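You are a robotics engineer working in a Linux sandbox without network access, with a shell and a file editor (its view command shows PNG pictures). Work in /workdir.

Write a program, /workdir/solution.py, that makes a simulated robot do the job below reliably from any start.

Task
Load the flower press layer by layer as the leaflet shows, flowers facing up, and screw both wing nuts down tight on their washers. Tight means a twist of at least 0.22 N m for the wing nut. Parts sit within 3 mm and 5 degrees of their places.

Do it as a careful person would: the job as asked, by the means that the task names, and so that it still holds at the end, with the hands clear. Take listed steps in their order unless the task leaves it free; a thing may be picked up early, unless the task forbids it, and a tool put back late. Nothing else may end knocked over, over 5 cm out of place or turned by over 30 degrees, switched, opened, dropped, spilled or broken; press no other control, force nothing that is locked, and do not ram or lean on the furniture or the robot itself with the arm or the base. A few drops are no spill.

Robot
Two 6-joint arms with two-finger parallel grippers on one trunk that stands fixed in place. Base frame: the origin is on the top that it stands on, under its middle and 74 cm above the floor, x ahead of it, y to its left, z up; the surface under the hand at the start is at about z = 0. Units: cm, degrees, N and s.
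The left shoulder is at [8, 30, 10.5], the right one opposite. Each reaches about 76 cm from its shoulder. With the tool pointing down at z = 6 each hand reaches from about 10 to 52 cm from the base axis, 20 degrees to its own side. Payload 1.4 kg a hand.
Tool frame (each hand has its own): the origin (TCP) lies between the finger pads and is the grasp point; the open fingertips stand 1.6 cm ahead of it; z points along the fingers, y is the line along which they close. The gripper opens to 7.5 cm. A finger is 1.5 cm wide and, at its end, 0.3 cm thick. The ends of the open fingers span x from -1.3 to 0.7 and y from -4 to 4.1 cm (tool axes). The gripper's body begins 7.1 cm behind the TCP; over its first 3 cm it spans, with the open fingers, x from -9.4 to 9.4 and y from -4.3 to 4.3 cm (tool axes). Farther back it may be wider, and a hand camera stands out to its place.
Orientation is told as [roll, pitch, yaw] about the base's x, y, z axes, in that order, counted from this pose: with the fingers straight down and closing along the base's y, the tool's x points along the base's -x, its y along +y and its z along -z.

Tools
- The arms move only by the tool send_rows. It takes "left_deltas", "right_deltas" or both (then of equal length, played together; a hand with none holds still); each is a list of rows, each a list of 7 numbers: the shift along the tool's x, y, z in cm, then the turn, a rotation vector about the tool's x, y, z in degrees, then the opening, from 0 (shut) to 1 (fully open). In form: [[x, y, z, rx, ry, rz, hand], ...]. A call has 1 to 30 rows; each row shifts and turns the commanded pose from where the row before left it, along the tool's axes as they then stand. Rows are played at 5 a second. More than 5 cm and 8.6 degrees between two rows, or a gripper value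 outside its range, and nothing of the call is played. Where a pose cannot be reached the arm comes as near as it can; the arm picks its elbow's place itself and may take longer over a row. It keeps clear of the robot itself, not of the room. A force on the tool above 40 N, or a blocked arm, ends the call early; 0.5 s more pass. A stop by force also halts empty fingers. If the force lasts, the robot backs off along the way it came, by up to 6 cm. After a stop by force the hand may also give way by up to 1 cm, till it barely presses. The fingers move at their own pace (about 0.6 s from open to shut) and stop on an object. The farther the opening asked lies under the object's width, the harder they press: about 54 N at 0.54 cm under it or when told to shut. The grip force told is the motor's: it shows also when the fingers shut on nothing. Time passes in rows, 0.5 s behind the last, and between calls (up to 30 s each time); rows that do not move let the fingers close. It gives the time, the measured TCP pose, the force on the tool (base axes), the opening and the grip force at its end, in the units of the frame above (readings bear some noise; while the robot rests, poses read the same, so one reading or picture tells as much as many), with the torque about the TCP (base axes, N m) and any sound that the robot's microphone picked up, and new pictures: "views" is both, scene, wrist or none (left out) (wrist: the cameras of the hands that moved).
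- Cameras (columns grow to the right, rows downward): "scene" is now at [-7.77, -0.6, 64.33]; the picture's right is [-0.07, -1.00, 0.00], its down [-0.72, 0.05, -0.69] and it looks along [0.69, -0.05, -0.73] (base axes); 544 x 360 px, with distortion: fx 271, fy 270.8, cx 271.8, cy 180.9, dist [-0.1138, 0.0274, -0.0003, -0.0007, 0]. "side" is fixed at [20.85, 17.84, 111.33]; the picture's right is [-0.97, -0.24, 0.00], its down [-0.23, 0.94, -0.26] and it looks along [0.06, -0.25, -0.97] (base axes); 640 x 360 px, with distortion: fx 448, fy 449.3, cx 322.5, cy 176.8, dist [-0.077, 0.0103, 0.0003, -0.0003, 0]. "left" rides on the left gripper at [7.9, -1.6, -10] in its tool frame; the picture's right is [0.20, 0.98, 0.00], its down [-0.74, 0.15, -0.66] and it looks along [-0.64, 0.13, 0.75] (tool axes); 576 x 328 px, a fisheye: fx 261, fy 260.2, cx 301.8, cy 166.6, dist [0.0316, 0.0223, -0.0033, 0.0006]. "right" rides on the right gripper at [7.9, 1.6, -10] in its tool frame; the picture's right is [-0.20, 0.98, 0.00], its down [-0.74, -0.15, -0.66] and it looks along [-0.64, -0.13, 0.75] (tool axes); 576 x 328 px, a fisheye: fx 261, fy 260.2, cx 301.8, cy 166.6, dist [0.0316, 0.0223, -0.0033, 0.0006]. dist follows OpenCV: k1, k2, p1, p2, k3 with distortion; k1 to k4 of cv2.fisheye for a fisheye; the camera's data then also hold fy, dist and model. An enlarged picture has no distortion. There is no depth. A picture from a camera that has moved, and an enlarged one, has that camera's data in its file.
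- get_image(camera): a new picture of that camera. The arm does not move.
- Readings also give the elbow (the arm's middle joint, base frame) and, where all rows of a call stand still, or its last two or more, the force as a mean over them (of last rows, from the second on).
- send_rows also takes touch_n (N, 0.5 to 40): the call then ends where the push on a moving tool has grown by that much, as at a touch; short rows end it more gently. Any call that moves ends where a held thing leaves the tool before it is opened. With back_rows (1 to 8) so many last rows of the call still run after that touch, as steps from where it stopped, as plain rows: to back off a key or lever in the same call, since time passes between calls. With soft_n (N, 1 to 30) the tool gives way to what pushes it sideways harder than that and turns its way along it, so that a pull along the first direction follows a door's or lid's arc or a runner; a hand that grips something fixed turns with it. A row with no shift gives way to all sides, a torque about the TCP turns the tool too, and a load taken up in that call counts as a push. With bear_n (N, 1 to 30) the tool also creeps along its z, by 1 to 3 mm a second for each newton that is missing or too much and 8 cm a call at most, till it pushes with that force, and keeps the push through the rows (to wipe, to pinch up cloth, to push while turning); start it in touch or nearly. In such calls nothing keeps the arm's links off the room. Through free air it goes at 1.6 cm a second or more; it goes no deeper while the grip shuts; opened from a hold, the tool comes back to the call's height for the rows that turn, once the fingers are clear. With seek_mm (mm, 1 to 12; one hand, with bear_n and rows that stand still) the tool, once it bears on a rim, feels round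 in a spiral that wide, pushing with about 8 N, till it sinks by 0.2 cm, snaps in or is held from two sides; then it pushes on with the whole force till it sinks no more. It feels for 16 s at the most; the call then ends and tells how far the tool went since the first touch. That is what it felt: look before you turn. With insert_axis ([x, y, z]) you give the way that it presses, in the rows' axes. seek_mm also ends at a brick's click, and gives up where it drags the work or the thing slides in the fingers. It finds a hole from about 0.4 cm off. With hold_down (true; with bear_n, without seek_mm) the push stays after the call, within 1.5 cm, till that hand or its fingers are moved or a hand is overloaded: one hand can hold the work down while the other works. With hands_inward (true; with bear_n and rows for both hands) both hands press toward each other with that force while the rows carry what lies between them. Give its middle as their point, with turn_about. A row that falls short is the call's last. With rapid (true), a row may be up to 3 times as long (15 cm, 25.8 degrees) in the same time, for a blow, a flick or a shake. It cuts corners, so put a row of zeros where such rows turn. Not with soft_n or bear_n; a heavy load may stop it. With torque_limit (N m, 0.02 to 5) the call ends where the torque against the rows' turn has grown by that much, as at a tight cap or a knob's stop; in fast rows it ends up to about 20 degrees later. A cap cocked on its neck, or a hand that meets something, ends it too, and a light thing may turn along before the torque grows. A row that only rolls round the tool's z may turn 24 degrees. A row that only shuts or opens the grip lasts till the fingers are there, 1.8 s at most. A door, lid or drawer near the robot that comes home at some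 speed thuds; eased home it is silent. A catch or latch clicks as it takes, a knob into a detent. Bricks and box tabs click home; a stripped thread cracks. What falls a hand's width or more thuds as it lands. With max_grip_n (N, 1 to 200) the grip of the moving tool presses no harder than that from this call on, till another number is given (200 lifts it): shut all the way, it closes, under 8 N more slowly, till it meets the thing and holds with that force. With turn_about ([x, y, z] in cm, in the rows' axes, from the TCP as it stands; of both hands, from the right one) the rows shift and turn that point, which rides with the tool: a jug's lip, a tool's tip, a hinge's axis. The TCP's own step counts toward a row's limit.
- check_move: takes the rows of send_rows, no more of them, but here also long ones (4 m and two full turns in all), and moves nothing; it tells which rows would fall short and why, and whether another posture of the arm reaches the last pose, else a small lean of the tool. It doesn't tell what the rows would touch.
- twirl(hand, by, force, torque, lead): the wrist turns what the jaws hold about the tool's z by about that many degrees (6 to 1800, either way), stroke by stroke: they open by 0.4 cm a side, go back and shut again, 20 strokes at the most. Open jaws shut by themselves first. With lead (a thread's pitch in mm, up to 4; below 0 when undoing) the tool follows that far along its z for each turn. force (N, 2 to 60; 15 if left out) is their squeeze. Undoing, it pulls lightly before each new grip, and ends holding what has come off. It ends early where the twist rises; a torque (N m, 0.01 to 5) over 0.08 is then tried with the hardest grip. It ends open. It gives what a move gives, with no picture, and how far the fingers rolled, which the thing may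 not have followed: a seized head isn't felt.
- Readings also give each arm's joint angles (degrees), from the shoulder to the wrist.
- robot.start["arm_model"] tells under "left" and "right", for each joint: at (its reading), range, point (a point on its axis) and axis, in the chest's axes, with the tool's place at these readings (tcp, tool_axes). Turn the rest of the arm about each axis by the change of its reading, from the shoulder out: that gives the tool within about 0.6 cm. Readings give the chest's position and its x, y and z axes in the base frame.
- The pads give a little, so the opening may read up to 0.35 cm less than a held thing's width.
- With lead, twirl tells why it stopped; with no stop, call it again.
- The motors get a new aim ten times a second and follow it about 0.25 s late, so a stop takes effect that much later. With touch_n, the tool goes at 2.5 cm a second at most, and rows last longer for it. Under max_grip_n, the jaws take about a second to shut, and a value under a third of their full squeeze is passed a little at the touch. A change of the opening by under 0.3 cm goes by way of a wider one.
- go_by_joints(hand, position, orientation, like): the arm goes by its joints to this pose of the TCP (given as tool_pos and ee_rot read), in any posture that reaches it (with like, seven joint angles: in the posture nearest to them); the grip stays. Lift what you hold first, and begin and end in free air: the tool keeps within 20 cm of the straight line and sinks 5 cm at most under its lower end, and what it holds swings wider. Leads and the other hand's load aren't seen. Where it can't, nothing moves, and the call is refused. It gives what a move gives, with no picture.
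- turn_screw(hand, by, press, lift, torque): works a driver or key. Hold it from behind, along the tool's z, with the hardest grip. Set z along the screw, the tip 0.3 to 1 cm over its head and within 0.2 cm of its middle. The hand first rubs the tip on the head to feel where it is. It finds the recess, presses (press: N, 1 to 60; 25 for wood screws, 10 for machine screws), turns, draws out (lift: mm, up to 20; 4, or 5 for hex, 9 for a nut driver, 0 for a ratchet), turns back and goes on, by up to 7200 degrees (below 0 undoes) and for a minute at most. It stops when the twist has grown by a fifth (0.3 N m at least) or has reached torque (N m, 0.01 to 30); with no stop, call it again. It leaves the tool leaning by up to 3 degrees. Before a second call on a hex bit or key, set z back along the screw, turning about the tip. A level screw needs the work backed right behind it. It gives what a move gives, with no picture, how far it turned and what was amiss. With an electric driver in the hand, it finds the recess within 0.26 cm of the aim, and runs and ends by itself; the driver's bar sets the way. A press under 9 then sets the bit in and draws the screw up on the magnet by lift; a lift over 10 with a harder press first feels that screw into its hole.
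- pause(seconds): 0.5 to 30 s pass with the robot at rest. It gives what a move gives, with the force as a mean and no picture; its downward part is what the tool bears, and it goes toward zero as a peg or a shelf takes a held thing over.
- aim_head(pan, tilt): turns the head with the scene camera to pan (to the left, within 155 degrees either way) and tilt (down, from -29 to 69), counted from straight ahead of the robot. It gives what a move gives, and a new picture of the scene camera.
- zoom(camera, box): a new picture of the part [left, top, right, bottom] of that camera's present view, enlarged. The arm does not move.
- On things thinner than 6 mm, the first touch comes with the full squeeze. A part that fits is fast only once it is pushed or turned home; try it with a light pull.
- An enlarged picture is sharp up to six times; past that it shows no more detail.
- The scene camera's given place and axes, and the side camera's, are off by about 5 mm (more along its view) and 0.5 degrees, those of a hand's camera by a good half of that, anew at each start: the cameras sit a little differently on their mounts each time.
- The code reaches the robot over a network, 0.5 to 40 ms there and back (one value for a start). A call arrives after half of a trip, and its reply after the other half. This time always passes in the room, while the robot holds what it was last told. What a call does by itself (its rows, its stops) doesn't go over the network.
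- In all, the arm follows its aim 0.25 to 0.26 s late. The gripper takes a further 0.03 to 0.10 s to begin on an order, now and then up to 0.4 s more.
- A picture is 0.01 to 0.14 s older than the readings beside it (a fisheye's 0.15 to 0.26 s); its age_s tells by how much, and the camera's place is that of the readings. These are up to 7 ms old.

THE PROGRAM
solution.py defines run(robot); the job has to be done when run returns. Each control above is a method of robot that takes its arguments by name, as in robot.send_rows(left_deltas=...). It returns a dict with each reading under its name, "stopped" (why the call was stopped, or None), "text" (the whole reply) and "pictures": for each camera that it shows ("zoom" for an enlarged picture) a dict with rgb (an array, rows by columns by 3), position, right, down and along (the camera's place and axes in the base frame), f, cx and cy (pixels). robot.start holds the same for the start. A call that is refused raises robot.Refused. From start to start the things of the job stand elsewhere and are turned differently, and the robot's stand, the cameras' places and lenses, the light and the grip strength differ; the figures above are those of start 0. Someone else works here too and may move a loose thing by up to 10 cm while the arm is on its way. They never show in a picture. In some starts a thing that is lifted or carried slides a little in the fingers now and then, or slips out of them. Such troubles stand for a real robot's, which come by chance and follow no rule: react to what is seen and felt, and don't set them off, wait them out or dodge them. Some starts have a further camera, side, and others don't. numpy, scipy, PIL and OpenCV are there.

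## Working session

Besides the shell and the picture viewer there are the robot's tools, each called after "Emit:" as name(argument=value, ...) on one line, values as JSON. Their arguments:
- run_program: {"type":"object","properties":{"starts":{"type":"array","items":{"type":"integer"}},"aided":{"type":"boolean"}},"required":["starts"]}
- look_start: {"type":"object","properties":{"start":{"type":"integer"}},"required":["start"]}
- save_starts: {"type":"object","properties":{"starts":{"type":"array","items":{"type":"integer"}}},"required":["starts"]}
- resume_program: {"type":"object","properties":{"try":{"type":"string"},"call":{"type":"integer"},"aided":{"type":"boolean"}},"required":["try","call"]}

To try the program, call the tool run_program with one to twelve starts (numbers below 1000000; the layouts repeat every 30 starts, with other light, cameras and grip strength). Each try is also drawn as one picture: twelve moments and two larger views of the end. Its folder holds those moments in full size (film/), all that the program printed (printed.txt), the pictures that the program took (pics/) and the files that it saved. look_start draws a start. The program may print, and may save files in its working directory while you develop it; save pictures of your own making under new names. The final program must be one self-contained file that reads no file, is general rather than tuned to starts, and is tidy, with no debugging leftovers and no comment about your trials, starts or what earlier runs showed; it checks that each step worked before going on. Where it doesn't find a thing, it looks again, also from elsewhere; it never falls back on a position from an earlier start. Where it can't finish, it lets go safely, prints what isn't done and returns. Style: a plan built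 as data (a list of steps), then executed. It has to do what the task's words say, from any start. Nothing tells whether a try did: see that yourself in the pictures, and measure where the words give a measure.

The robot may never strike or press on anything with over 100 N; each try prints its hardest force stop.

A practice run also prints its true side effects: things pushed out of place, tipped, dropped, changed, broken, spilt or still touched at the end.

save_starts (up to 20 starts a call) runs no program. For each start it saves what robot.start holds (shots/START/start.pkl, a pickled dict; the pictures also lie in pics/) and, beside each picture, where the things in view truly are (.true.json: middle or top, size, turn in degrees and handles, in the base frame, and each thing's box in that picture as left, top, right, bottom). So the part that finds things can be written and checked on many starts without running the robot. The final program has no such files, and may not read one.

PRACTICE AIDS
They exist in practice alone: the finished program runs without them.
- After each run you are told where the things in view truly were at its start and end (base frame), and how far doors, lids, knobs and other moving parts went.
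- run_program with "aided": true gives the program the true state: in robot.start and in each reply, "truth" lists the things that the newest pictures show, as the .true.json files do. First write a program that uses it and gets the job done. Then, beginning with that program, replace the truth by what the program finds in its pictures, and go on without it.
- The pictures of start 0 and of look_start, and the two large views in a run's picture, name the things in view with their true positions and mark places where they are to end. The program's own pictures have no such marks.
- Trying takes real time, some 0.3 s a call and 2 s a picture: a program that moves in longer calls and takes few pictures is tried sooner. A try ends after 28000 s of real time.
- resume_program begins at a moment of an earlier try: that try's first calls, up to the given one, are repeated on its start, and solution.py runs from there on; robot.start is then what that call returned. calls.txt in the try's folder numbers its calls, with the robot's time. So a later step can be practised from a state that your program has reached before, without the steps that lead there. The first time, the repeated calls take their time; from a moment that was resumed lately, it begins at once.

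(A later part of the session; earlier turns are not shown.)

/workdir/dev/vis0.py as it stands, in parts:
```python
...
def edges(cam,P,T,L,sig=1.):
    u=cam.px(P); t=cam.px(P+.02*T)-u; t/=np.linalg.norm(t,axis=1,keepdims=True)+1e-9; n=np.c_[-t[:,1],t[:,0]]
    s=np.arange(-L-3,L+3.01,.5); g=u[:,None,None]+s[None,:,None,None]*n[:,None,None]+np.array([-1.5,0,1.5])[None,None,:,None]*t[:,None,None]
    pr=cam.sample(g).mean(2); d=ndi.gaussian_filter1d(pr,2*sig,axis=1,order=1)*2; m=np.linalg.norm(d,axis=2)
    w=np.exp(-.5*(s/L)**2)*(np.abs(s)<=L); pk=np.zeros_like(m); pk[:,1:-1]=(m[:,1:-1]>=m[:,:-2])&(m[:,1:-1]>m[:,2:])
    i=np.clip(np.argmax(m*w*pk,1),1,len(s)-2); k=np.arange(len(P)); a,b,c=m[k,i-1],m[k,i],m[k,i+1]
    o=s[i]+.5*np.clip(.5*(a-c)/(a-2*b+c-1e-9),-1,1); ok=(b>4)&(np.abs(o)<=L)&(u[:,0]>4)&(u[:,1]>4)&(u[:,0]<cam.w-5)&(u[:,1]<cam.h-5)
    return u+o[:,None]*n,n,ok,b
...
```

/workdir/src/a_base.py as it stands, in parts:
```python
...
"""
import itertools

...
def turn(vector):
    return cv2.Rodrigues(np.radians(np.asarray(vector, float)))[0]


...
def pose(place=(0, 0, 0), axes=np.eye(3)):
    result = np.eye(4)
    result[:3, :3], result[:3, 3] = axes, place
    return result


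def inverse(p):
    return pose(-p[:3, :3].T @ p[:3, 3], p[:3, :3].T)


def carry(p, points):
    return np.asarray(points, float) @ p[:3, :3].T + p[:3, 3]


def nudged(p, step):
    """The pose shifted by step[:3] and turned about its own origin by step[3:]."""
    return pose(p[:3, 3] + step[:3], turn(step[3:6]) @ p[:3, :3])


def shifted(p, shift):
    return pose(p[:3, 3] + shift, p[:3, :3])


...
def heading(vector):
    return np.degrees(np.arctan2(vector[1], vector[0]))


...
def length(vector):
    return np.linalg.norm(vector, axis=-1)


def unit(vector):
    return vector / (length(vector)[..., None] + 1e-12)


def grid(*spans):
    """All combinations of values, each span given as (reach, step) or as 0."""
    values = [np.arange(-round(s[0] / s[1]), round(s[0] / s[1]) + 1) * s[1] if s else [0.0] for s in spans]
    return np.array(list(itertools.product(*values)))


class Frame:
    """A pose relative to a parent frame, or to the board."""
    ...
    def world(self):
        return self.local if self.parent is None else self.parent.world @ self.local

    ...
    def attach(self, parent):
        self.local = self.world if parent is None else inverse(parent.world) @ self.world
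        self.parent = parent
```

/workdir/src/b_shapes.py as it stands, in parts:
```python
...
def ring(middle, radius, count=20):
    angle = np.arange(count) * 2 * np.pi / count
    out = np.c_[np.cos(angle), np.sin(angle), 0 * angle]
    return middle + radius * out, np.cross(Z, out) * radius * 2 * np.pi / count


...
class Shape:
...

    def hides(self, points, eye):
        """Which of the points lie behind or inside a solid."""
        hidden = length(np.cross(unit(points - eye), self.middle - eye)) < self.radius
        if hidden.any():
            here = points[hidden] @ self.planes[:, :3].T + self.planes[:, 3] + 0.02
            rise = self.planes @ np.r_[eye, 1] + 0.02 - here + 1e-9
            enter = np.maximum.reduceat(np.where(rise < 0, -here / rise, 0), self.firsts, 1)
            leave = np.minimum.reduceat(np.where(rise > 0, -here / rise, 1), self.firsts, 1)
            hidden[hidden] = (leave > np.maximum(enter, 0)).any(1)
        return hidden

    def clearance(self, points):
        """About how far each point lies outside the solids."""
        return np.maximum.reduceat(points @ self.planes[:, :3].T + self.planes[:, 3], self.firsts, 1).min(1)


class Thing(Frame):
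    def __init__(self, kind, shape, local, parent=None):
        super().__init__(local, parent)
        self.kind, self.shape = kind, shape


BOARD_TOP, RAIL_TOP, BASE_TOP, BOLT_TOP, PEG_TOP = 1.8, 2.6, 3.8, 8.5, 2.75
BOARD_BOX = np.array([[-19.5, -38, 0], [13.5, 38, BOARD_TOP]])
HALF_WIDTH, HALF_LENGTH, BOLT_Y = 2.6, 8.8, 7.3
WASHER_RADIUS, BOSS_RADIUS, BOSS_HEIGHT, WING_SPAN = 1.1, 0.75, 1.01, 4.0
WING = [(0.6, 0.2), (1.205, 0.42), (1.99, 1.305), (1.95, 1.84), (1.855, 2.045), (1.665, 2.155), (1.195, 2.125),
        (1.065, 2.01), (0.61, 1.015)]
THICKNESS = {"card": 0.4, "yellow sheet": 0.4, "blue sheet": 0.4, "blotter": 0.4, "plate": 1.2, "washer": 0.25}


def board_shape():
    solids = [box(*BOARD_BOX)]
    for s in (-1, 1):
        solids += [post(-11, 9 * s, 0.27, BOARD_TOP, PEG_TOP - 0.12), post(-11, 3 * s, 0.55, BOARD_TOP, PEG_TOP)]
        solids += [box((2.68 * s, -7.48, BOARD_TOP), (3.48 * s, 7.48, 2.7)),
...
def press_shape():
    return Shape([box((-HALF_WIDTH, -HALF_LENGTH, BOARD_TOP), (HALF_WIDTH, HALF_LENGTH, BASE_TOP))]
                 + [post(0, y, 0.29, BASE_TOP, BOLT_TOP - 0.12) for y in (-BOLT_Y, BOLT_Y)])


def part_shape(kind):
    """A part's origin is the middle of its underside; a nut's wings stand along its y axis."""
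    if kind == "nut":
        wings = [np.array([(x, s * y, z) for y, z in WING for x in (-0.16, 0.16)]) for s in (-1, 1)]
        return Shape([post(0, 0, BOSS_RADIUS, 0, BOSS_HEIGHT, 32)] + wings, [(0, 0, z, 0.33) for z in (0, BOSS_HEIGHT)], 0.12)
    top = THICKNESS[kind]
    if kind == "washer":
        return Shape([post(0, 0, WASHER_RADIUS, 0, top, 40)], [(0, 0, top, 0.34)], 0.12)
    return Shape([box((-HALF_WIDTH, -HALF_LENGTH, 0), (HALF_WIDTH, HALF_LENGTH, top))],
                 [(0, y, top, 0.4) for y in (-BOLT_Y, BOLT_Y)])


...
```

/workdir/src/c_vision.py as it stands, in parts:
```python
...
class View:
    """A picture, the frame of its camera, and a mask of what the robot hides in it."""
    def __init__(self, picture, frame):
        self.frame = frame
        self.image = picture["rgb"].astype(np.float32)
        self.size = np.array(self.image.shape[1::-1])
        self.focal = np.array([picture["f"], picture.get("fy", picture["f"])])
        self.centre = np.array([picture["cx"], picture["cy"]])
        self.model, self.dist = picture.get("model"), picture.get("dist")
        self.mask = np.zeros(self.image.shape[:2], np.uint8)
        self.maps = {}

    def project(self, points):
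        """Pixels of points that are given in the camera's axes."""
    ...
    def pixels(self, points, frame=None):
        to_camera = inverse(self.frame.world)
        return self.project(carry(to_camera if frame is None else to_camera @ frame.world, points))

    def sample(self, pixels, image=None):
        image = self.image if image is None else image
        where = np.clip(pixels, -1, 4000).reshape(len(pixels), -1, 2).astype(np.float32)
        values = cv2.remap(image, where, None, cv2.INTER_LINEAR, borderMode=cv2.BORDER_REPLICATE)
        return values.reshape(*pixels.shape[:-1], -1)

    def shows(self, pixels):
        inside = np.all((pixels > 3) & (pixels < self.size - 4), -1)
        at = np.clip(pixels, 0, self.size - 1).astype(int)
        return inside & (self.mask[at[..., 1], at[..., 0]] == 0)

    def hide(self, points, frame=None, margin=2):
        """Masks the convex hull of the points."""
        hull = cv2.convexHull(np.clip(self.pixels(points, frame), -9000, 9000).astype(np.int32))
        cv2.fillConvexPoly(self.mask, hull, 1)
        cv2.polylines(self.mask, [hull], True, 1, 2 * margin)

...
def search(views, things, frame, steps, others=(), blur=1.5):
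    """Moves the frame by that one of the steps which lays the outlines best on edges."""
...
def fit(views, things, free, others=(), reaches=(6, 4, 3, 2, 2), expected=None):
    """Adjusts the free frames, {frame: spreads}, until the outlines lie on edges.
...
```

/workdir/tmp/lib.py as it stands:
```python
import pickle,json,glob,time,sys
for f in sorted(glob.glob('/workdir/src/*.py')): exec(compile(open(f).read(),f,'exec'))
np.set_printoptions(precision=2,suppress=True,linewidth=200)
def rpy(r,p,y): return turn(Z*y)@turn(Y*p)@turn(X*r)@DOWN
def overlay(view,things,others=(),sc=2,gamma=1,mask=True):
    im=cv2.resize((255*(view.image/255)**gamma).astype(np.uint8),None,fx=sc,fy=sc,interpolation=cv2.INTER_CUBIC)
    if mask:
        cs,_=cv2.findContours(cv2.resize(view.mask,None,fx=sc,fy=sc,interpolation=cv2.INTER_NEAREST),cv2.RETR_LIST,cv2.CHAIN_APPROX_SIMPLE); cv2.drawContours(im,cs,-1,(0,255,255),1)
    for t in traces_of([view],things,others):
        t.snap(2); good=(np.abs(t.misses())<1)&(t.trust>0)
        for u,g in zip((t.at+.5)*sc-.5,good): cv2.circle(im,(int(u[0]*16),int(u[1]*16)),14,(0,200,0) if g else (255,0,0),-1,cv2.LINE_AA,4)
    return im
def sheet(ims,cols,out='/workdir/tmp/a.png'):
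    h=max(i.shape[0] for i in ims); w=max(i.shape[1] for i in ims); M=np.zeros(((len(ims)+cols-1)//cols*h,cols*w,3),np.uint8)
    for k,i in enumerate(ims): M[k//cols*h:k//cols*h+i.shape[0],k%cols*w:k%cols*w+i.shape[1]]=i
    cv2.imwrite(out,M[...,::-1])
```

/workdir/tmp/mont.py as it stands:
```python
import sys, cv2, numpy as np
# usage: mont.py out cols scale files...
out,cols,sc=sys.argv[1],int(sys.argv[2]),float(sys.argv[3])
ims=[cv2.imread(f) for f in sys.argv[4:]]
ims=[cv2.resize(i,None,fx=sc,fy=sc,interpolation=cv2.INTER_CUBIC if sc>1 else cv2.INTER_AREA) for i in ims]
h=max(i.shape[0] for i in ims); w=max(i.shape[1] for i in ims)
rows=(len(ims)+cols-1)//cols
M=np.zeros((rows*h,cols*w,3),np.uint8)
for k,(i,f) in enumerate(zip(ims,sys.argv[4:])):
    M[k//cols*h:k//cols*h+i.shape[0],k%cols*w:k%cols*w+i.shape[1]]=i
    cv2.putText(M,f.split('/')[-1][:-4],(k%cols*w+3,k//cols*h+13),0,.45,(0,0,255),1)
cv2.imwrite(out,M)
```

View /workdir/tmp/a.png

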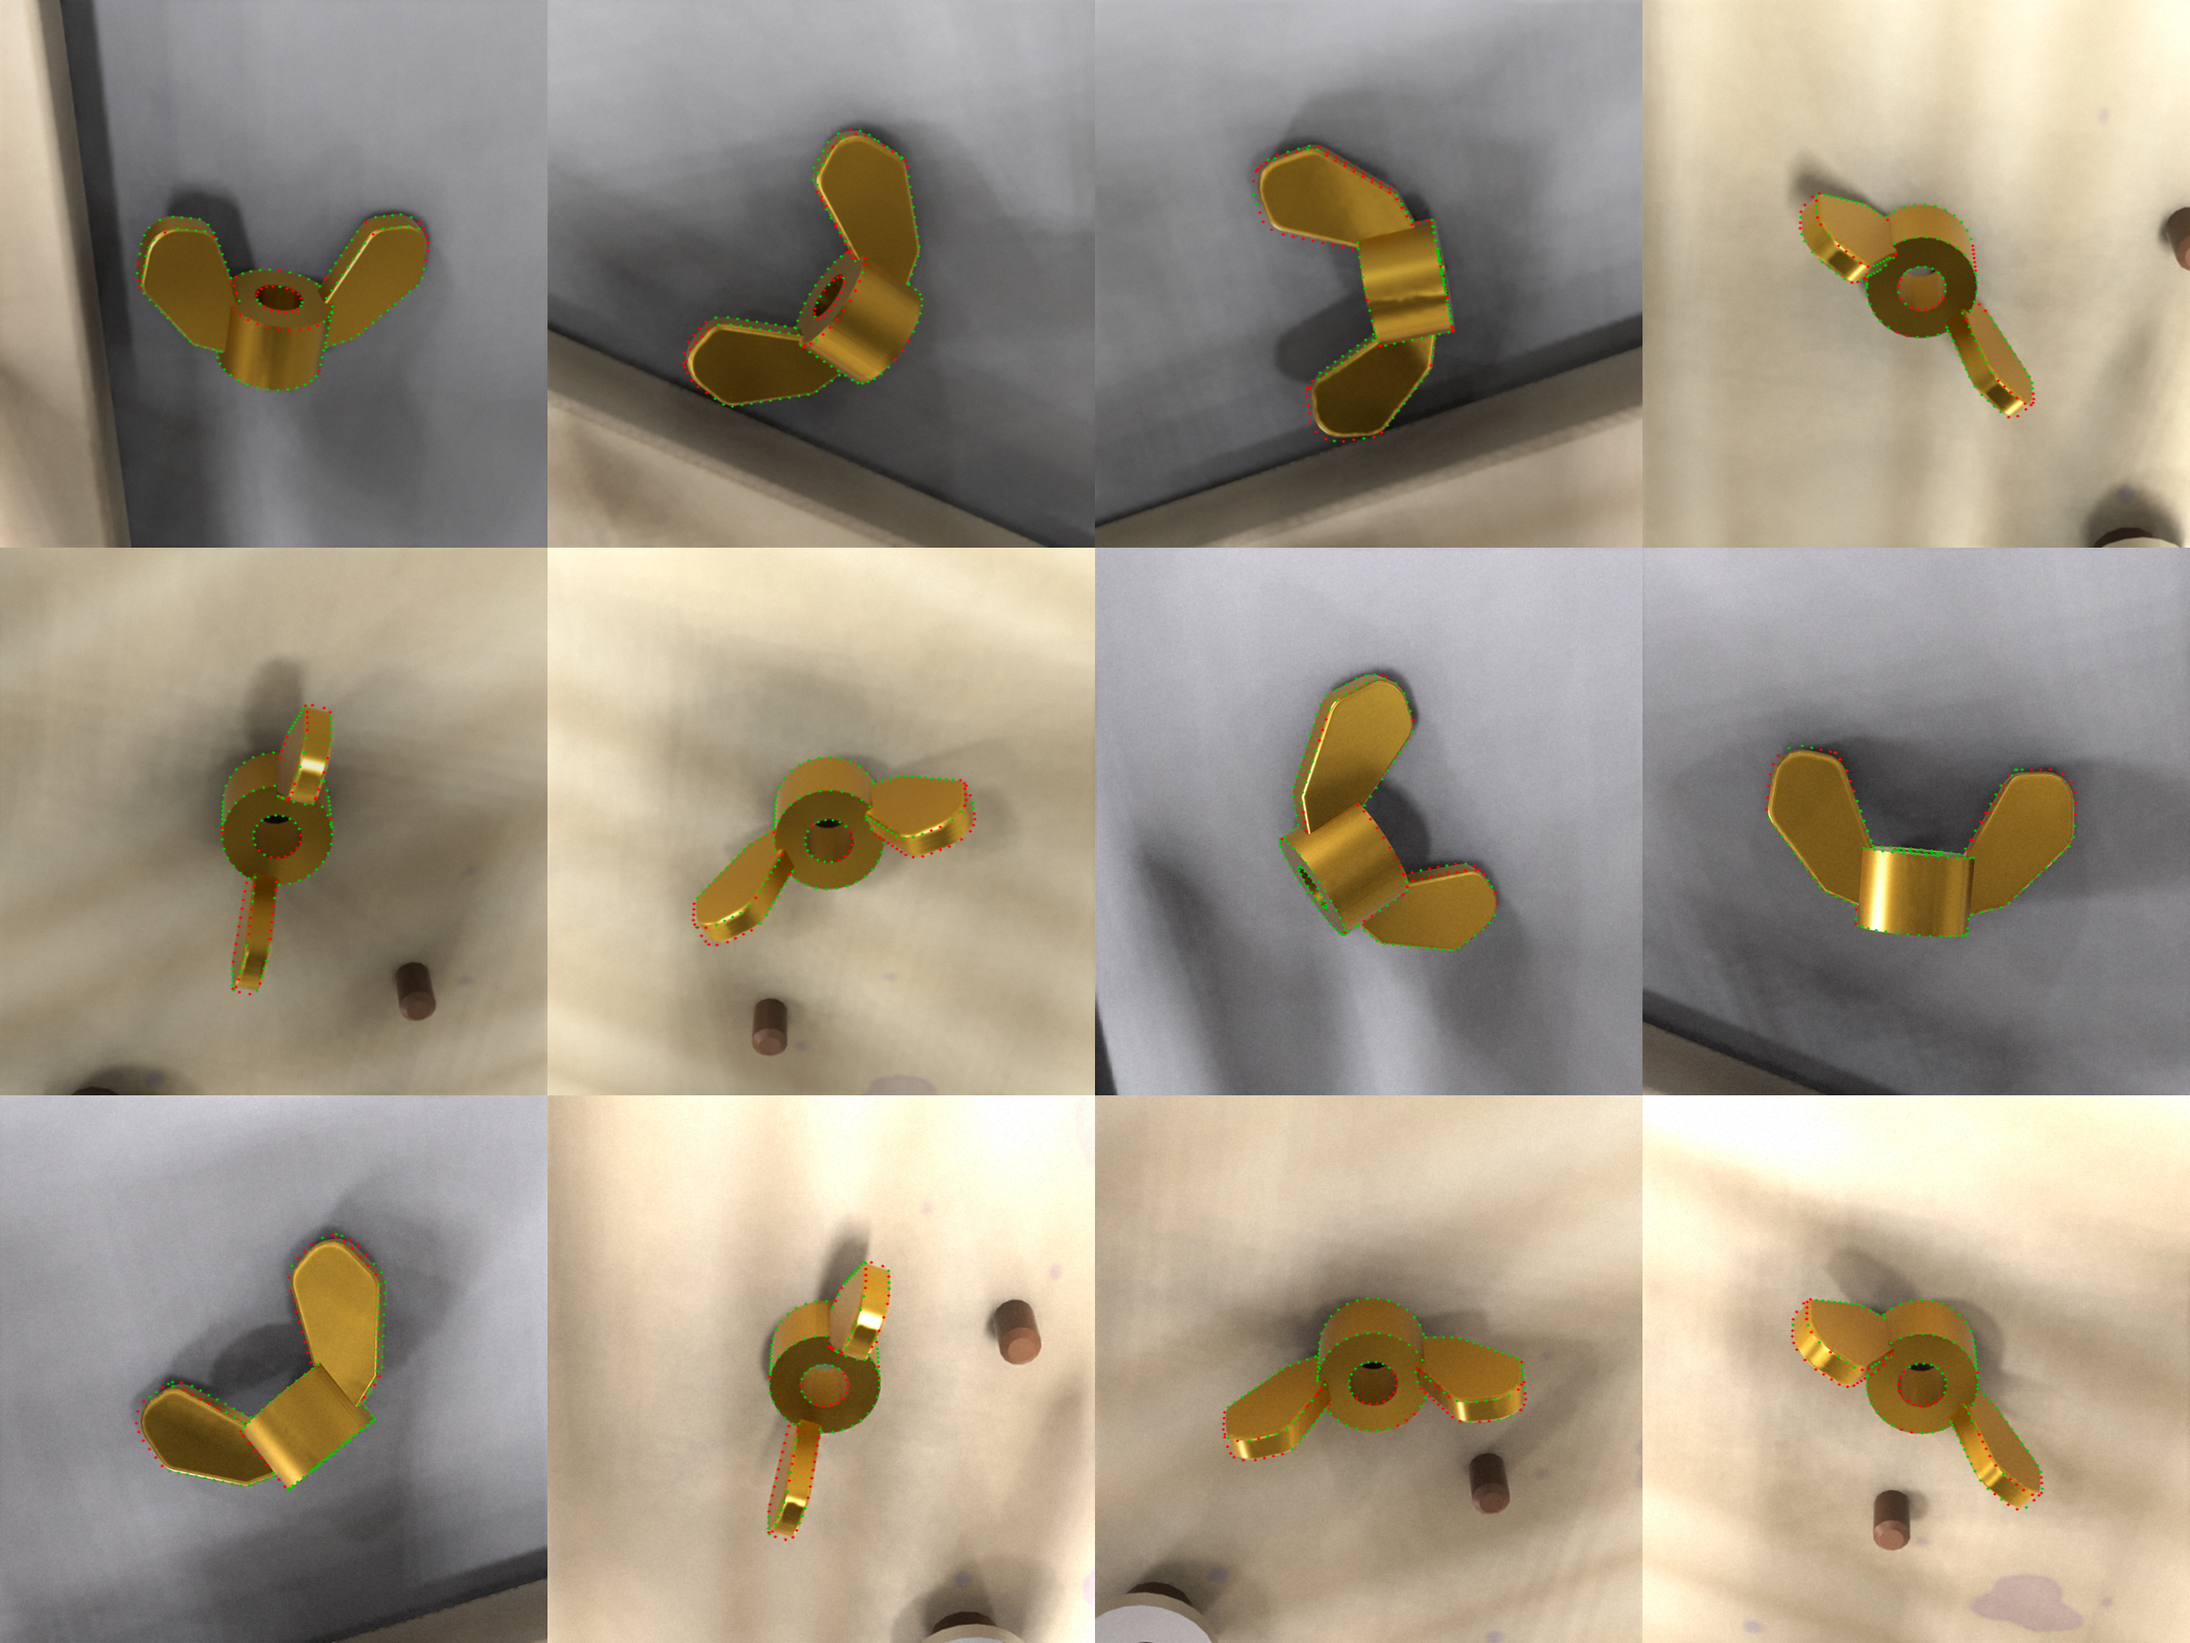

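```bash
cd /workdir && rm tmp/a.png; python tmp/mont.py tmp/a.png 3 1 runs/010_start15/pics/006_scene.png runs/010_start10/pics/006_scene.png runs/010_start22/pics/006_scene.png runs/010_start3/pics/*zoom.png runs/010_start25/pics/007_zoom.png runs/010_start0/pics/*zoom.png runs/010_start12/pics/007_zoom.png
```

```text
(no output)
```

View /workdir/tmp/a.png

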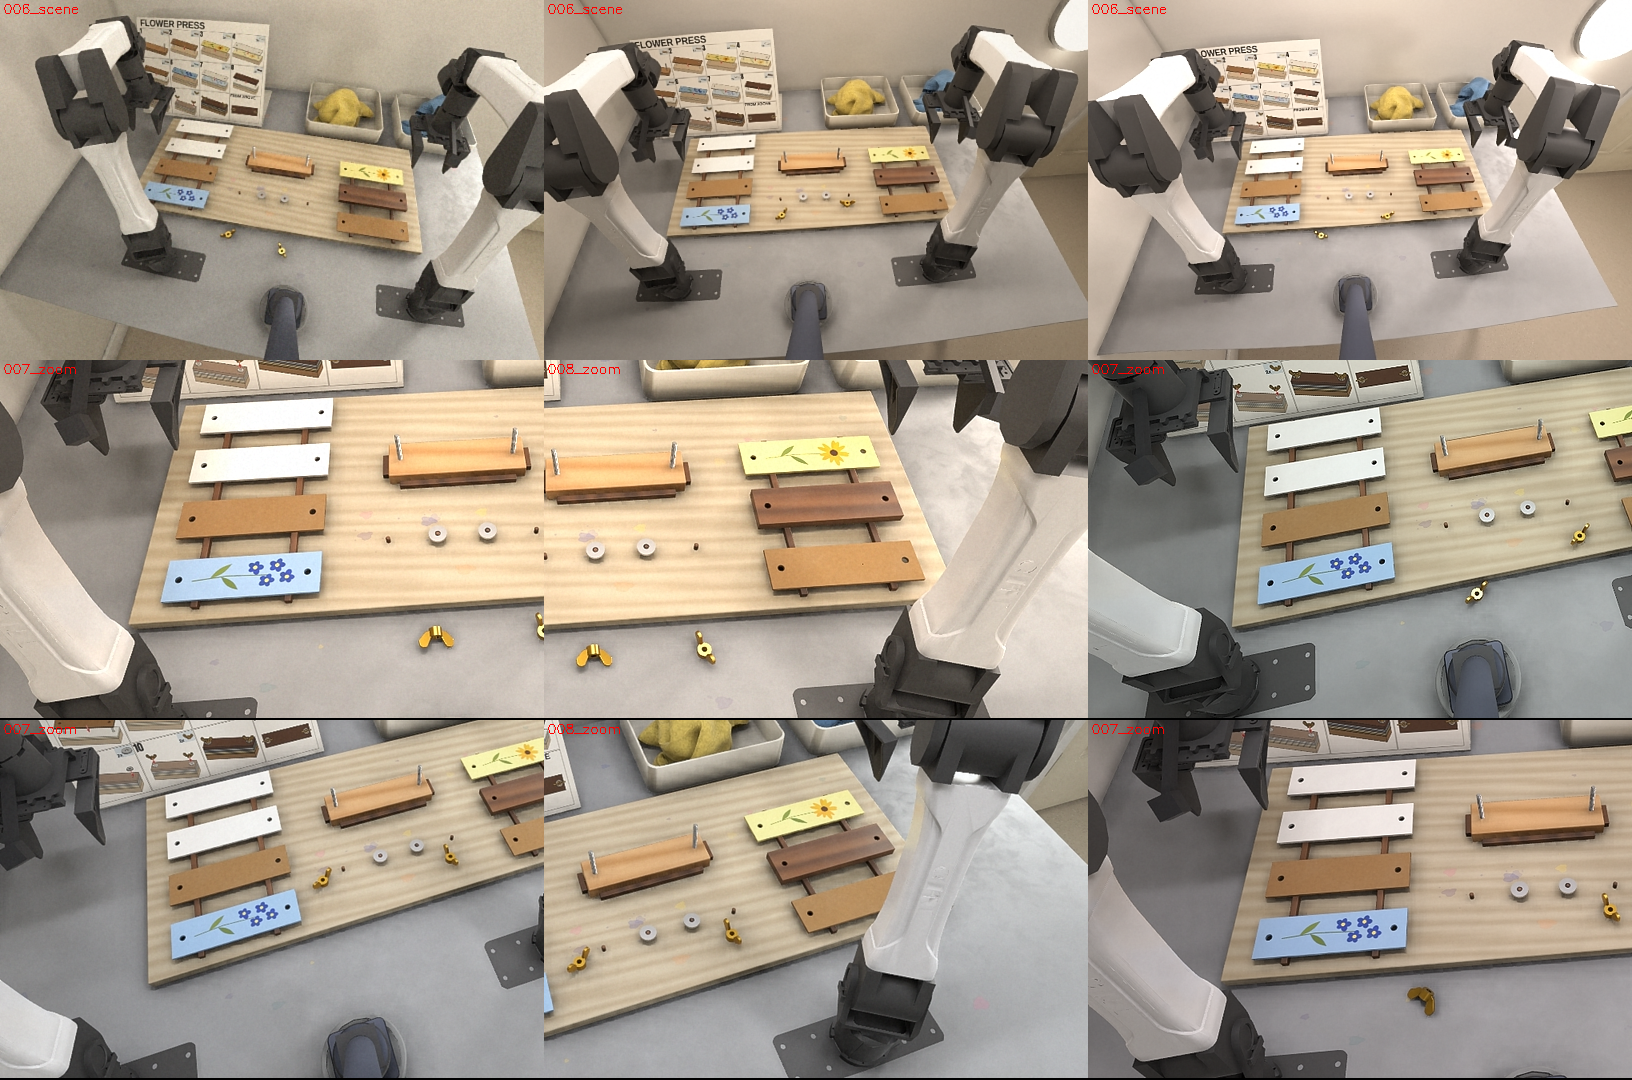

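```bash
cd /workdir && cat > tmp/s2.py <<'E'
exec(open('tmp/lib.py').read())
def load(k):
    pics,masks,H,P,B,T=pickle.load(open(f'runs/010_start{k}/log.pkl','rb')); h=Frame(H); vs=[View(p,h) for p in pics]
    for v,m in zip(vs,masks): v.mask=m
    c=np.array([t for t in T if t['name']=='press base'][0]['centre'])*[1,1,0]
    return vs,T,c
if __name__=='__main__':
  for k in (0,3,10,12,22,25,28):
    vs,T,c=load(k)
    def col(pts):
        for v in vs:
            at=v.pixels(np.array(pts))
            if v.shows(at).mean()>.9:
                bp=v.pixels(grid((15,1),(37,1),0)+[-3,0,1.8]); bw=np.median(v.sample(bp)[v.shows(bp)],0); l=np.log(np.median(v.sample(at),0)/bw); return np.array([l[1],l[0]-l[1],l[2]-l[1]])
    st=lambda x,y,z:col(grid((1.8,.6),(3,1),0)+[x,y-np.sign(y)*3,z])
    print(k,'blue',st(-15,25.5,3),'card',st(-6.8,25.5,3),'wh',st(1.4,25.5,3),'pl',st(-6.8,-25.5,3.8),'ye',st(1.4,-25.5,3),'base',st(0,0,3.8),'wash',col(ring(np.array([-11,3,3]),.7)[0]),'tab',st(-24,4,0))
E
python tmp/s2.py
```

```text
0 blue [ 0.1  -0.25  0.31] card [-0.32  0.17 -0.24] wh [ 0.29 -0.08  0.15] pl [-0.55  0.2  -0.06] ye [ 0.3  -0.07 -0.17] base [-0.04  0.14 -0.17] wash [ 0.09 -0.07  0.16] tab [-0.06 -0.09  0.17]
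3 blue [ 0.08 -0.25  0.33] card [-0.34  0.17 -0.24] wh [ 0.19 -0.13  0.22] pl [-0.6   0.21 -0.07] ye [ 0.19 -0.15 -0.09] base [-0.01  0.06 -0.17] wash [ 0.09 -0.08  0.16] tab [-0.1  -0.08  0.18]
10 blue [ 0.08 -0.25  0.33] card [-0.34  0.17 -0.25] wh [ 0.28 -0.11  0.17] pl [-0.64  0.23 -0.07] ye [ 0.29 -0.1  -0.17] base [-0.    0.12 -0.16] wash [ 0.1  -0.08  0.17] tab [-0.08 -0.09  0.18]
12 blue [ 0.08 -0.26  0.33] card [-0.35  0.18 -0.24] wh [ 0.31 -0.08  0.14] pl [-0.66  0.22 -0.07] ye [ 0.31 -0.05 -0.24] base [-0.01  0.14 -0.17] wash [ 0.08 -0.08  0.16] tab [-0.09 -0.09  0.17]
22 blue [ 0.08 -0.25  0.31] card [-0.33  0.17 -0.24] wh [ 0.26 -0.14  0.18] pl [-0.58  0.21 -0.06] ye [ 0.26 -0.16 -0.11] base [-0.01  0.12 -0.16] wash [ 0.1  -0.08  0.16] tab [-0.08 -0.09  0.17]
25 blue [ 0.08 -0.26  0.32] card [-0.34  0.17 -0.24] wh [ 0.29 -0.08  0.15] pl [-0.6   0.2  -0.05] ye [ 0.28 -0.08 -0.19] base [-0.03  0.14 -0.16] wash [ 0.18 -0.08  0.17] tab [-0.07 -0.09  0.17]
28 blue [ 0.07 -0.25  0.23] card [-0.33  0.16 -0.23] wh [ 0.17 -0.08  0.14] pl [-0.63  0.22 -0.06] ye [ 0.18 -0.09 -0.07] base [-0.01  0.09 -0.15] wash [ 0.11 -0.08  0.16] tab [-0.09 -0.09  0.17]
```

```bash
cd /workdir && python - <<'E'
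s=open('src/b_shapes.py').read()
old=s[s.index("    def hides(self"):s.index("    def clearance")]
new='''    def cast(self, points, ends):
        """At what share of its way to an end each line from a point last leaves a solid; 0 if it meets none."""
        here = points @ self.planes[:, :3].T + self.planes[:, 3] + 0.02
        rise = (ends - points) @ self.planes[:, :3].T + 1e-9
        enter = np.maximum.reduceat(np.where(rise < 0, -here / rise, 0), self.firsts, 1)
        leave = np.minimum.reduceat(np.where(rise > 0, -here / rise, 1), self.firsts, 1)
        return np.where(leave > np.maximum(enter, 0), leave, 0).max(1)

    def hides(self, points, eye):
        hidden = length(np.cross(unit(points - eye), self.middle - eye)) < self.radius
        if hidden.any():
            hidden[hidden] = self.cast(points[hidden], eye) > 0
        return hidden

'''
s=s.replace(old,new)
s=s.replace('''        self.kind, self.shape = kind, shape

''','''        self.kind, self.shape = kind, shape

    @property
    def middle(self):
        return carry(self.world, self.shape.middle)


def heights(points, things):
    """The height of the highest surface at each point's x and y."""
    feet, tops = points * [1, 1, 0], np.zeros(len(points))
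    for thing in things:
        into = inverse(thing.world)
        tops = np.maximum(tops, 20 * thing.shape.cast(carry(into, feet), carry(into, feet + 20 * Z)))
    return np.where(tops > 0, tops + 0.02, 0)

''')
s=s.replace("def part_shape(kind):","@functools.cache\ndef part_shape(kind):")
open('src/b_shapes.py','w').write(s)
s=open('src/a_base.py').read().replace("import itertools","import functools\nimport itertools"); open('src/a_base.py','w').write(s)
s=open('src/c_vision.py').read()
s=s.replace("        self.maps = {}\n","        self.maps = {}\n        self.board_colour = np.array([190.0, 168.0, 138.0])\n")
s=s.replace('''    def shows(self, pixels):''','''    def tones(self, colours):
        """Logarithms of green, of red over green and of blue over green, all against the board's."""
        red, green, blue = np.moveaxis(np.log((colours + 3) / (self.board_colour + 3)), -1, 0)
        return np.stack([green, red - green, blue - green], -1)

    def shows(self, pixels):''')
open('src/c_vision.py','w').write(s)
E
cat > src/e_find.py <<'E'

# ---------------------------------------------------------------- finding things by their colour

TONES = {"board": (0, 0, 0), "table": (-0.08, -0.09, 0.17), "press": (-0.01, 0.12, -0.16), "card": (-0.34, 0.17, -0.24),
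         "yellow sheet": (0.26, -0.1, -0.16), "blue sheet": (0.08, -0.25, 0.31), "blotter": (0.25, -0.1, 0.17),
         "plate": (-0.61, 0.21, -0.06), "washer": (0.1, -0.08, 0.16)}
BRASS_BLUE = -0.52


class TopView:
    """The views' tones as seen from straight above, if everything lay at the height of `middle`."""

    def __init__(self, views, middle, half, scale):
        xs, ys = (np.arange(-h, h, 1 / scale) for h in half)
        self.points, self.scale = middle + np.stack(np.meshgrid(xs, ys, 0, indexing="ij"), -1)[:, :, 0], scale
        self.tones, self.seen_by = np.zeros(self.points.shape), np.full(self.points.shape[:2], -1)
        for index, view in enumerate(views):
            at = view.pixels(self.points)
            new = view.shows(at) & (self.seen_by < 0)
            self.tones[new], self.seen_by[new] = view.tones(view.sample(at))[new], index

    def likeness(self, kind, rivals):
        odds = {name: np.exp(-0.5 * length((self.tones - TONES[name]) / [0.15, 0.06, 0.07]) ** 2) for name in {kind, *rivals}}
        return np.where(self.seen_by < 0, 0.25, odds[kind] / (sum(odds.values()) + 0.002))

    def match(self, likeness, outside, reach, yaws):
        """The score and pose at which a figure best covers the likeness, with a rim that does not.

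        outside(x, y) tells how far outside the figure a point lies.
        """
        steps = np.arange(-int(reach * self.scale), int(reach * self.scale) + 1) / self.scale
        x, y = np.meshgrid(steps, steps, indexing="ij")
        best = (-1, None)
        for yaw in yaws:
            c, s = np.cos(np.radians(yaw)), np.sin(np.radians(yaw))
            distance = outside(c * x + s * y, c * y - s * x)
            inside, rim = distance < 0, (distance > 0) & (distance < 0.5 + 0.07 * reach)
            scores = cv2.filter2D(likeness.astype(np.float32), -1, inside / inside.sum() - 0.7 * rim / rim.sum(),
                                  borderType=cv2.BORDER_CONSTANT)
            at = np.unravel_index(scores.argmax(), scores.shape)
            if scores[at] > best[0]:
                best = (scores[at], pose(self.points[at], turn(Z * yaw)))
        return best

    def covered(self, where, outside):
        local = carry(inverse(where), self.points)
        return outside(local[..., 0], local[..., 1]) < 0.5


def outside_strip(x, y):
    return np.maximum(np.abs(x) - HALF_WIDTH, np.abs(y) - HALF_LENGTH)


def outside_washer(x, y):
    return np.hypot(x, y) - WASHER_RADIUS


def outside_board(x, y):
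    low, high = BOARD_BOX
    return np.maximum.reduce([low[0] - x, x - high[0], low[1] - y, y - high[1]])


def come_to_rest(part, eye, supports):
    """Slides a level part along the line of sight until it lies on something."""
    outside = outside_strip if part.shape.radius > 5 else outside_washer
    spots = grid((HALF_WIDTH, 0.25), (HALF_LENGTH, 0.25), 0)
    spots = spots[outside(spots[:, 0], spots[:, 1]) < 0] @ part.local[:3, :3].T
    above = Z * (1.0 if part.kind == "nut" else THICKNESS[part.kind])
    ray = (part.place - eye) / (part.place - eye)[2]
    for z in np.arange(min(9.0, eye[2] - 4), -0.6, -0.5):
        floor = np.sort(heights(eye + ray * (z + above[2] - eye[2]) + spots, supports))[-11]
        if floor >= z - 0.25:
            part.local = pose(eye + ray * (floor + above[2] - eye[2]) - above, part.local[:3, :3])
            return


def pin_down(views, part, others, spreads, enough=0.6):
    """Fits a part to the views, searching around its pose if need be. Returns the share of its outline on edges."""
    start, fine = part.local, (5, 4, 3, 2, 2)
    quality = fit(views, [part], {part: spreads}, others, fine)[part][0]
    if quality < enough:
        first, part.local = part.local, start
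        blur = max(view.focal[0] / length(view.frame.place - part.place) for view in views) * 0.05 + 1
        tilt = 10 if part.shape.radius > 5 else 20
        for size in (1, 0.5):
            search(views, [part], part, size * grid(*[(1.2, 0.15)] * 2, (0.9, 0.3), 0, 0, 0), others, blur)
            search(views, [part], part, size * grid(0, 0, 0, *[(tilt, tilt / 5)] * 2, (6, 1.5)), others, blur)
        second = fit(views, [part], {part: [0.4] * 3 + [5] * 3}, others, (8, 6) + fine)[part][0]
        if second > quality + 0.08:
            return second
        part.local = first
    return quality


def find_flat_parts(views, kind, count, supports, area):
    """Up to so many strips or washers, each with its score."""
    washer = kind == "washer"
    top = TopView(views, *area, 7 if washer else 3)
    likeness = top.likeness(kind, [name for name in TONES if name != "washer"])
    outside, reach, yaws = (outside_washer, 2, [0]) if washer else (outside_strip, 10.5, np.arange(-90, 90, 5))
    found = []
    for _ in range(count + 3):
        score, where = top.match(likeness, outside, reach, yaws)
        if score < 0.2 or len(found) == count:
            break
        covered = top.covered(where, outside)
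        likeness[covered] = 0
        part = Thing(kind, part_shape(kind), where)
        come_to_rest(part, views[top.seen_by[covered].max()].frame.place, supports)
        search(views, [part], part, grid((0.5, 0.1), (0.5, 0.1), 0, 0, 0, 0 if washer else (3, 1)), supports + [part], 1)
        if pin_down(views, part, supports + [part], [0.3, 0.3, 0, 0, 0, 2]) > 0.5:
            found.append(part)
    return found


def brass(view):
    tones = view.tones(cv2.GaussianBlur(view.image, (0, 0), 0.7))
    return (tones[..., 2] < BRASS_BLUE) & (tones[..., 1] > -0.15) & (tones[..., 0] > -2) & (view.mask == 0)


def find_nuts(views, count, supports, area):
    """Rough places of up to so many nuts."""
    top = TopView(views, *area, 6)
    patches = (top.tones[..., 2] < BRASS_BLUE) & (top.tones[..., 1] > -0.15) & (top.tones[..., 0] > -2)
    labels, number = ndimage.label(ndimage.binary_dilation(patches, iterations=3))
    sizes = ndimage.sum(patches, labels, np.arange(1, number + 1)) / top.scale ** 2
    found = []
    for index in [i for i in np.argsort(-sizes) if 0.8 < sizes[i] < 16][:count]:
        patch = patches & (labels == index + 1)
        nut = Thing("nut", part_shape("nut"), pose(top.points[patch].mean(0)))
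        come_to_rest(nut, views[top.seen_by[patch].max()].frame.place, supports)
        found.append(nut)
    return found


class Silhouette:
    """The brass in a view around a point, to compare poses of a nut with."""
    SIZE = 96

    def __init__(self, view, point):
        self.view, self.into = view, inverse(view.frame.world)
        self.scale = self.SIZE / 8 * length(point - view.frame.place) / view.focal[0]
        self.corner = view.pixels(point) - self.SIZE / 2 / self.scale
        at = self.corner + np.stack(np.meshgrid(*[np.arange(self.SIZE)] * 2), -1) / self.scale
        self.shown = view.shows(at)
        self.brass = (view.sample(at, brass(view).astype(np.float32))[..., 0] > 0.5) & self.shown
        labels, number = ndimage.label(ndimage.binary_dilation(self.brass, iterations=4))
        self.brass &= labels == np.bincount(labels[self.brass], minlength=1).argmax()

    def drawn(self, where):
        image = np.zeros((self.SIZE, self.SIZE), np.uint8)
        for solid in part_shape("nut").solids:
            at = (self.view.project(carry(self.into @ where, solid)) - self.corner) * self.scale
            cv2.fillConvexPoly(image, cv2.convexHull((at * 8).astype(np.int32)), 1, shift=3)
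        return (image > 0) & self.shown

    def centred(self, where):
        """The pose, shifted across the line of sight so that its picture is centred on the brass."""
        drawn = self.drawn(where)
        if not drawn.any() or not self.brass.any():
            return where
        down, right = (np.argwhere(self.brass).mean(0) - np.argwhere(drawn).mean(0)) * 8 / self.SIZE
        return shifted(where, self.into[:3, :3].T @ [right, down, 0])


def match_nut(views, nut, others, any_way):
    """Finds a nut's pose from its silhouettes and then its edges. Returns the overlap and the share on edges."""
    shapes = [Silhouette(view, nut.middle) for view in views]

    def overlap(where):
        pairs = [(shape.drawn(where), shape.brass) for shape in shapes]
        return sum((a & b).sum() for a, b in pairs) / (sum((a | b).sum() for a, b in pairs) + 1)

    def about_middle(axes):
        return pose(nut.middle - axes @ nut.shape.middle, axes)

    def climbed(where):
        score = overlap(where)
        for size in (1, 1, 1, 0.5, 0.5, 0.25):
            for step in np.vstack([np.eye(6), -np.eye(6)]) * ([0.2] * 3 + [7] * 3) * size:
                trial = nudged(where @ pose(nut.shape.middle), step) @ pose(-nut.shape.middle)
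                if (better := overlap(trial)) > score:
                    score, where = better, trial
        return where

    guesses = [nut.world]
    if any_way:
        turns = [turn(Z * yaw) for yaw in range(0, 180, 15)]
        turns += [turn(Z * yaw) @ turn(Y * tilt) @ turn(Z * spin) for tilt in (35, 65, 90, 116, 150, 180)
                  for yaw in range(0, 360, 20) for spin in (0, -35, 35, 90)]
        guesses += [shapes[0].centred(about_middle(axes)) for axes in turns]
    results, parent = [], nut.parent
    for where in sorted(guesses, key=overlap, reverse=True)[:6]:
        nut.local, nut.parent = climbed(where), None
        quality = fit(views, [nut], {nut: [0.3] * 3 + [6] * 3}, others, (10, 8, 6, 4, 3, 2))[nut][0]
        results.append((overlap(nut.local), quality, nut.local))
    score, quality, nut.local = max(results, key=lambda result: result[0] + result[1])
    nut.attach(parent)
    return score, quality
E
cat > tmp/s3.py <<'E'
exec(open('tmp/s2.py').read().split("if __name")[0])
sup=[Thing('board',board_shape(),pose()),Thing('press',press_shape(),pose())]; area=([-8,0,3],(24,48))
nm={'press card':'card','yellow flower sheet':'yellow sheet','blue flower sheet':'blue sheet','white blotter':'blotter','press plate':'plate','press washer':'washer','wing nut':'nut'}
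for k in (0,3,10,12,22,25,28):
    vs,T,c=load(k); t0=time.time()
    for v in vs:
        bp=v.pixels(grid((15,1),(37,1),0)+[-3,0,1.8]); v.board_colour=np.median(v.sample(bp)[v.shows(bp)],0)
    F=[]
    for kind,n in (('card',2),('yellow sheet',1),('blue sheet',1),('blotter',2),('plate',1),('washer',2)): F+=find_flat_parts(vs,kind,n,sup,area)
    for v in vs:
        for f in F:
            if f.kind=='yellow sheet': v.hide(f.shape.corners,f)
    F+=find_nuts(vs,2,sup,area); print(k,len(F),round(time.time()-t0,1),end=' ')
    for f in F:
        e=min([f.middle+c-t['centre'] for t in T if nm.get(t['name'])==f.kind],key=length); print(f.kind[:3],e,round(heading(f.world[:3,0]),1) if f.shape.radius>5 else '',end=' ')
    print()
E
python tmp/s3.py
cat > tmp/n5.py <<'E'
exec(open('tmp/lib.py').read())
for vs,N in pickle.load(open('tmp/nuts.pkl','rb')):
    for p,P in vs[:4]:
        v=View(p,Frame(P)); n=Thing('nut',part_shape('nut'),N); m=n.middle; n.local=pose(m+[.3,-.3,-1.3]); t=time.time()
        r=match_nut([v],n,[n],True); print(np.array(r),n.middle-m,np.degrees(np.arccos(min(1,n.world[:3,2]@N[:3,2]))).round(1),round(time.time()-t,1),end=' | ')
    print()
E
python tmp/n5.py
```

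```text
0 11 3.2 car [0.03 0.05 0.  ] 0.1 car [-0.04 -0.1  -0.  ] -0.2 yel [ 0.03 -0.08 -0.  ] 0.0 blu [-0.04  0.04  0.  ] -0.0 blo [0.12 0.08 0.  ] -0.1 blo [0.04 0.07 0.  ] -0.0 pla [-0.04 -0.04  0.  ] -0.0 was [ 0.01 -0.   -0.03]  was [-0.01 -0.02 -0.03]  nut [-0.16  0.02 -0.02]  nut [-0.12  0.06 -0.02]  
3 11 2.8 car [0.02 0.06 0.  ] 0.0 car [-0.02 -0.04 -0.  ] -0.0 yel [ 0.04 -0.07 -0.  ] -0.0 blu [-0.03  0.03 -0.  ] -0.0 blo [0.11 0.09 0.  ] 0.0 blo [0.04 0.06 0.  ] -0.0 pla [-0.02 -0.03 -0.  ] 0.1 was [-0.   -0.   -0.03]  was [ 0.01  0.   -0.03]  nut [-0.11  0.07  0.38]  nut [-0.16 -0.03 -0.02]  
10 11 2.9 car [0.01 0.07 0.  ] 0.0 car [-0.03 -0.02 -0.  ] -0.0 yel [ 0.02 -0.07 -0.  ] -0.0 blu [-0.03  0.04 -0.  ] -0.1 blo [0.09 0.09 0.  ] -0.0 blo [0.03 0.07 0.  ] -0.1 pla [-0.02 -0.03 -0.  ] 0.0 was [-0.01 -0.01 -0.03]  was [ 0.01  0.   -0.03]  nut [10.    6.82  1.98]  nut [-0.13  0.   -0.02]  
12 11 2.9 car [0.02 0.06 0.  ] 0.0 car [-0.02 -0.03 -0.  ] -0.1 yel [ 0.03 -0.07 -0.  ] 0.0 blu [-0.03  0.05 -0.  ] -0.1 blo [0.1  0.09 0.  ] -0.0 blo [0.03 0.07 0.  ] -0.1 pla [-0.02 -0.03 -0.  ] 0.1 was [ 0.   -0.01 -0.03]  was [ 0.02  0.   -0.03]  nut [-0.17 -0.08  0.48]  nut [-0.11  0.02 -0.02]  
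22 11 2.8 car [0.02 0.06 0.  ] 0.0 car [-0.03 -0.04 -0.  ] -0.0 yel [ 0.02 -0.07 -0.  ] -0.0 blu [-0.04  0.02 -0.  ] -0.0 blo [0.1  0.08 0.  ] -0.0 blo [0.03 0.06 0.  ] -0.1 pla [-0.02 -0.03 -0.  ] 0.0 was [-0.01 -0.01 -0.03]  was [ 0.02 -0.   -0.03]  nut [-0.11 -0.05 -0.02]  nut [14.5   4.27  1.98]  
25 11 2.7 car [0.02 0.06 0.  ] 0.1 car [-0.04 -0.09 -0.  ] -0.1 yel [ 0.01 -0.07 -0.  ] 0.0 blu [-0.04  0.03 -0.  ] -0.1 blo [0.16 0.09 0.  ] -0.0 blo [0.03 0.06 0.  ] -0.1 pla [-0.04 -0.03 -0.  ] 0.0 was [-0.01 -0.02 -0.03]  was [-0.    0.   -0.03]  nut [13.28  8.95  1.98]  nut [-0.17  0.03 -0.02]  
28 11 2.6 car [0.01 0.06 0.  ] 0.0 car [-0.03 -0.03 -0.  ] -0.0 yel [ 0.04 -0.06 -0.  ] -0.1 blu [-0.03  0.04 -0.  ] -0.0 blo [0.1  0.08 0.  ] -0.0 blo [0.03 0.06 0.  ] -0.0 pla [-0.02 -0.03 -0.  ] 0.0 was [-0.01 -0.01 -0.03]  was [ 0.01  0.   -0.03]  nut [-0.08  0.03 -0.02]  nut [-0.1   0.01 -0.02]  
[0.84 0.92] [ 0.   -0.09  0.13] 1.9 0.4 | [0.79 0.92] [-0.03 -0.02  0.04] 1.8 0.4 | [0.88 0.77] [ 0.09 -0.03 -0.16] 0.3 0.4 | [0.85 0.95] [-0.03 -0.04  0.05] 1.8 0.4 | 
[0.71 0.81] [ 0.   -0.03 -0.05] 0.2 0.3 | [0.69 0.77] [ 0.02 -0.01 -0.04] 0.2 0.3 | [0.85 0.91] [ 0.05  0.03 -0.13] 0.7 0.3 | [0.85 0.86] [-0.   -0.02 -0.03] 0.3 0.3 | 
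[0.78 0.96] [-0.01 -0.09  0.15] 0.1 0.3 | [0.82 0.95] [ 0.01  0.01 -0.02] 0.4 0.3 | [0.84 0.88] [ 0.07 -0.01 -0.12] 0.2 0.3 | [0.76 0.86] [ 0.02  0.02 -0.02] 0.3 0.3 | 
[0.68 0.79] [ 0.   -0.01 -0.01] 0.3 0.3 | [0.86 0.89] [ 0.02 -0.   -0.03] 0.7 0.4 | [0.84 0.82] [ 0.03  0.01 -0.06] 0.4 0.4 | [0.78 0.87] [ 0.01 -0.06 -0.06] 0.4 0.4 | 
[0.87 0.89] [ 0.01 -0.07  0.13] 0.2 0.4 | [0.88 0.83] [-0.01 -0.    0.03] 0.9 0.4 | [0.87 0.8 ] [ 0.03  0.   -0.05] 0.4 0.4 | [0.88 0.78] [ 0.01  0.02 -0.03] 0.7 0.4 | 
[0.68 0.77] [ 0.   -0.06 -0.1 ] 0.8 0.4 | [0.88 0.87] [ 0.03 -0.01 -0.04] 0.5 0.4 | [0.85 0.83] [ 0.05  0.02 -0.1 ] 0.3 0.4 | [0.79 0.83] [ 0.01 -0.03 -0.04] 0.4 0.4 | 
```

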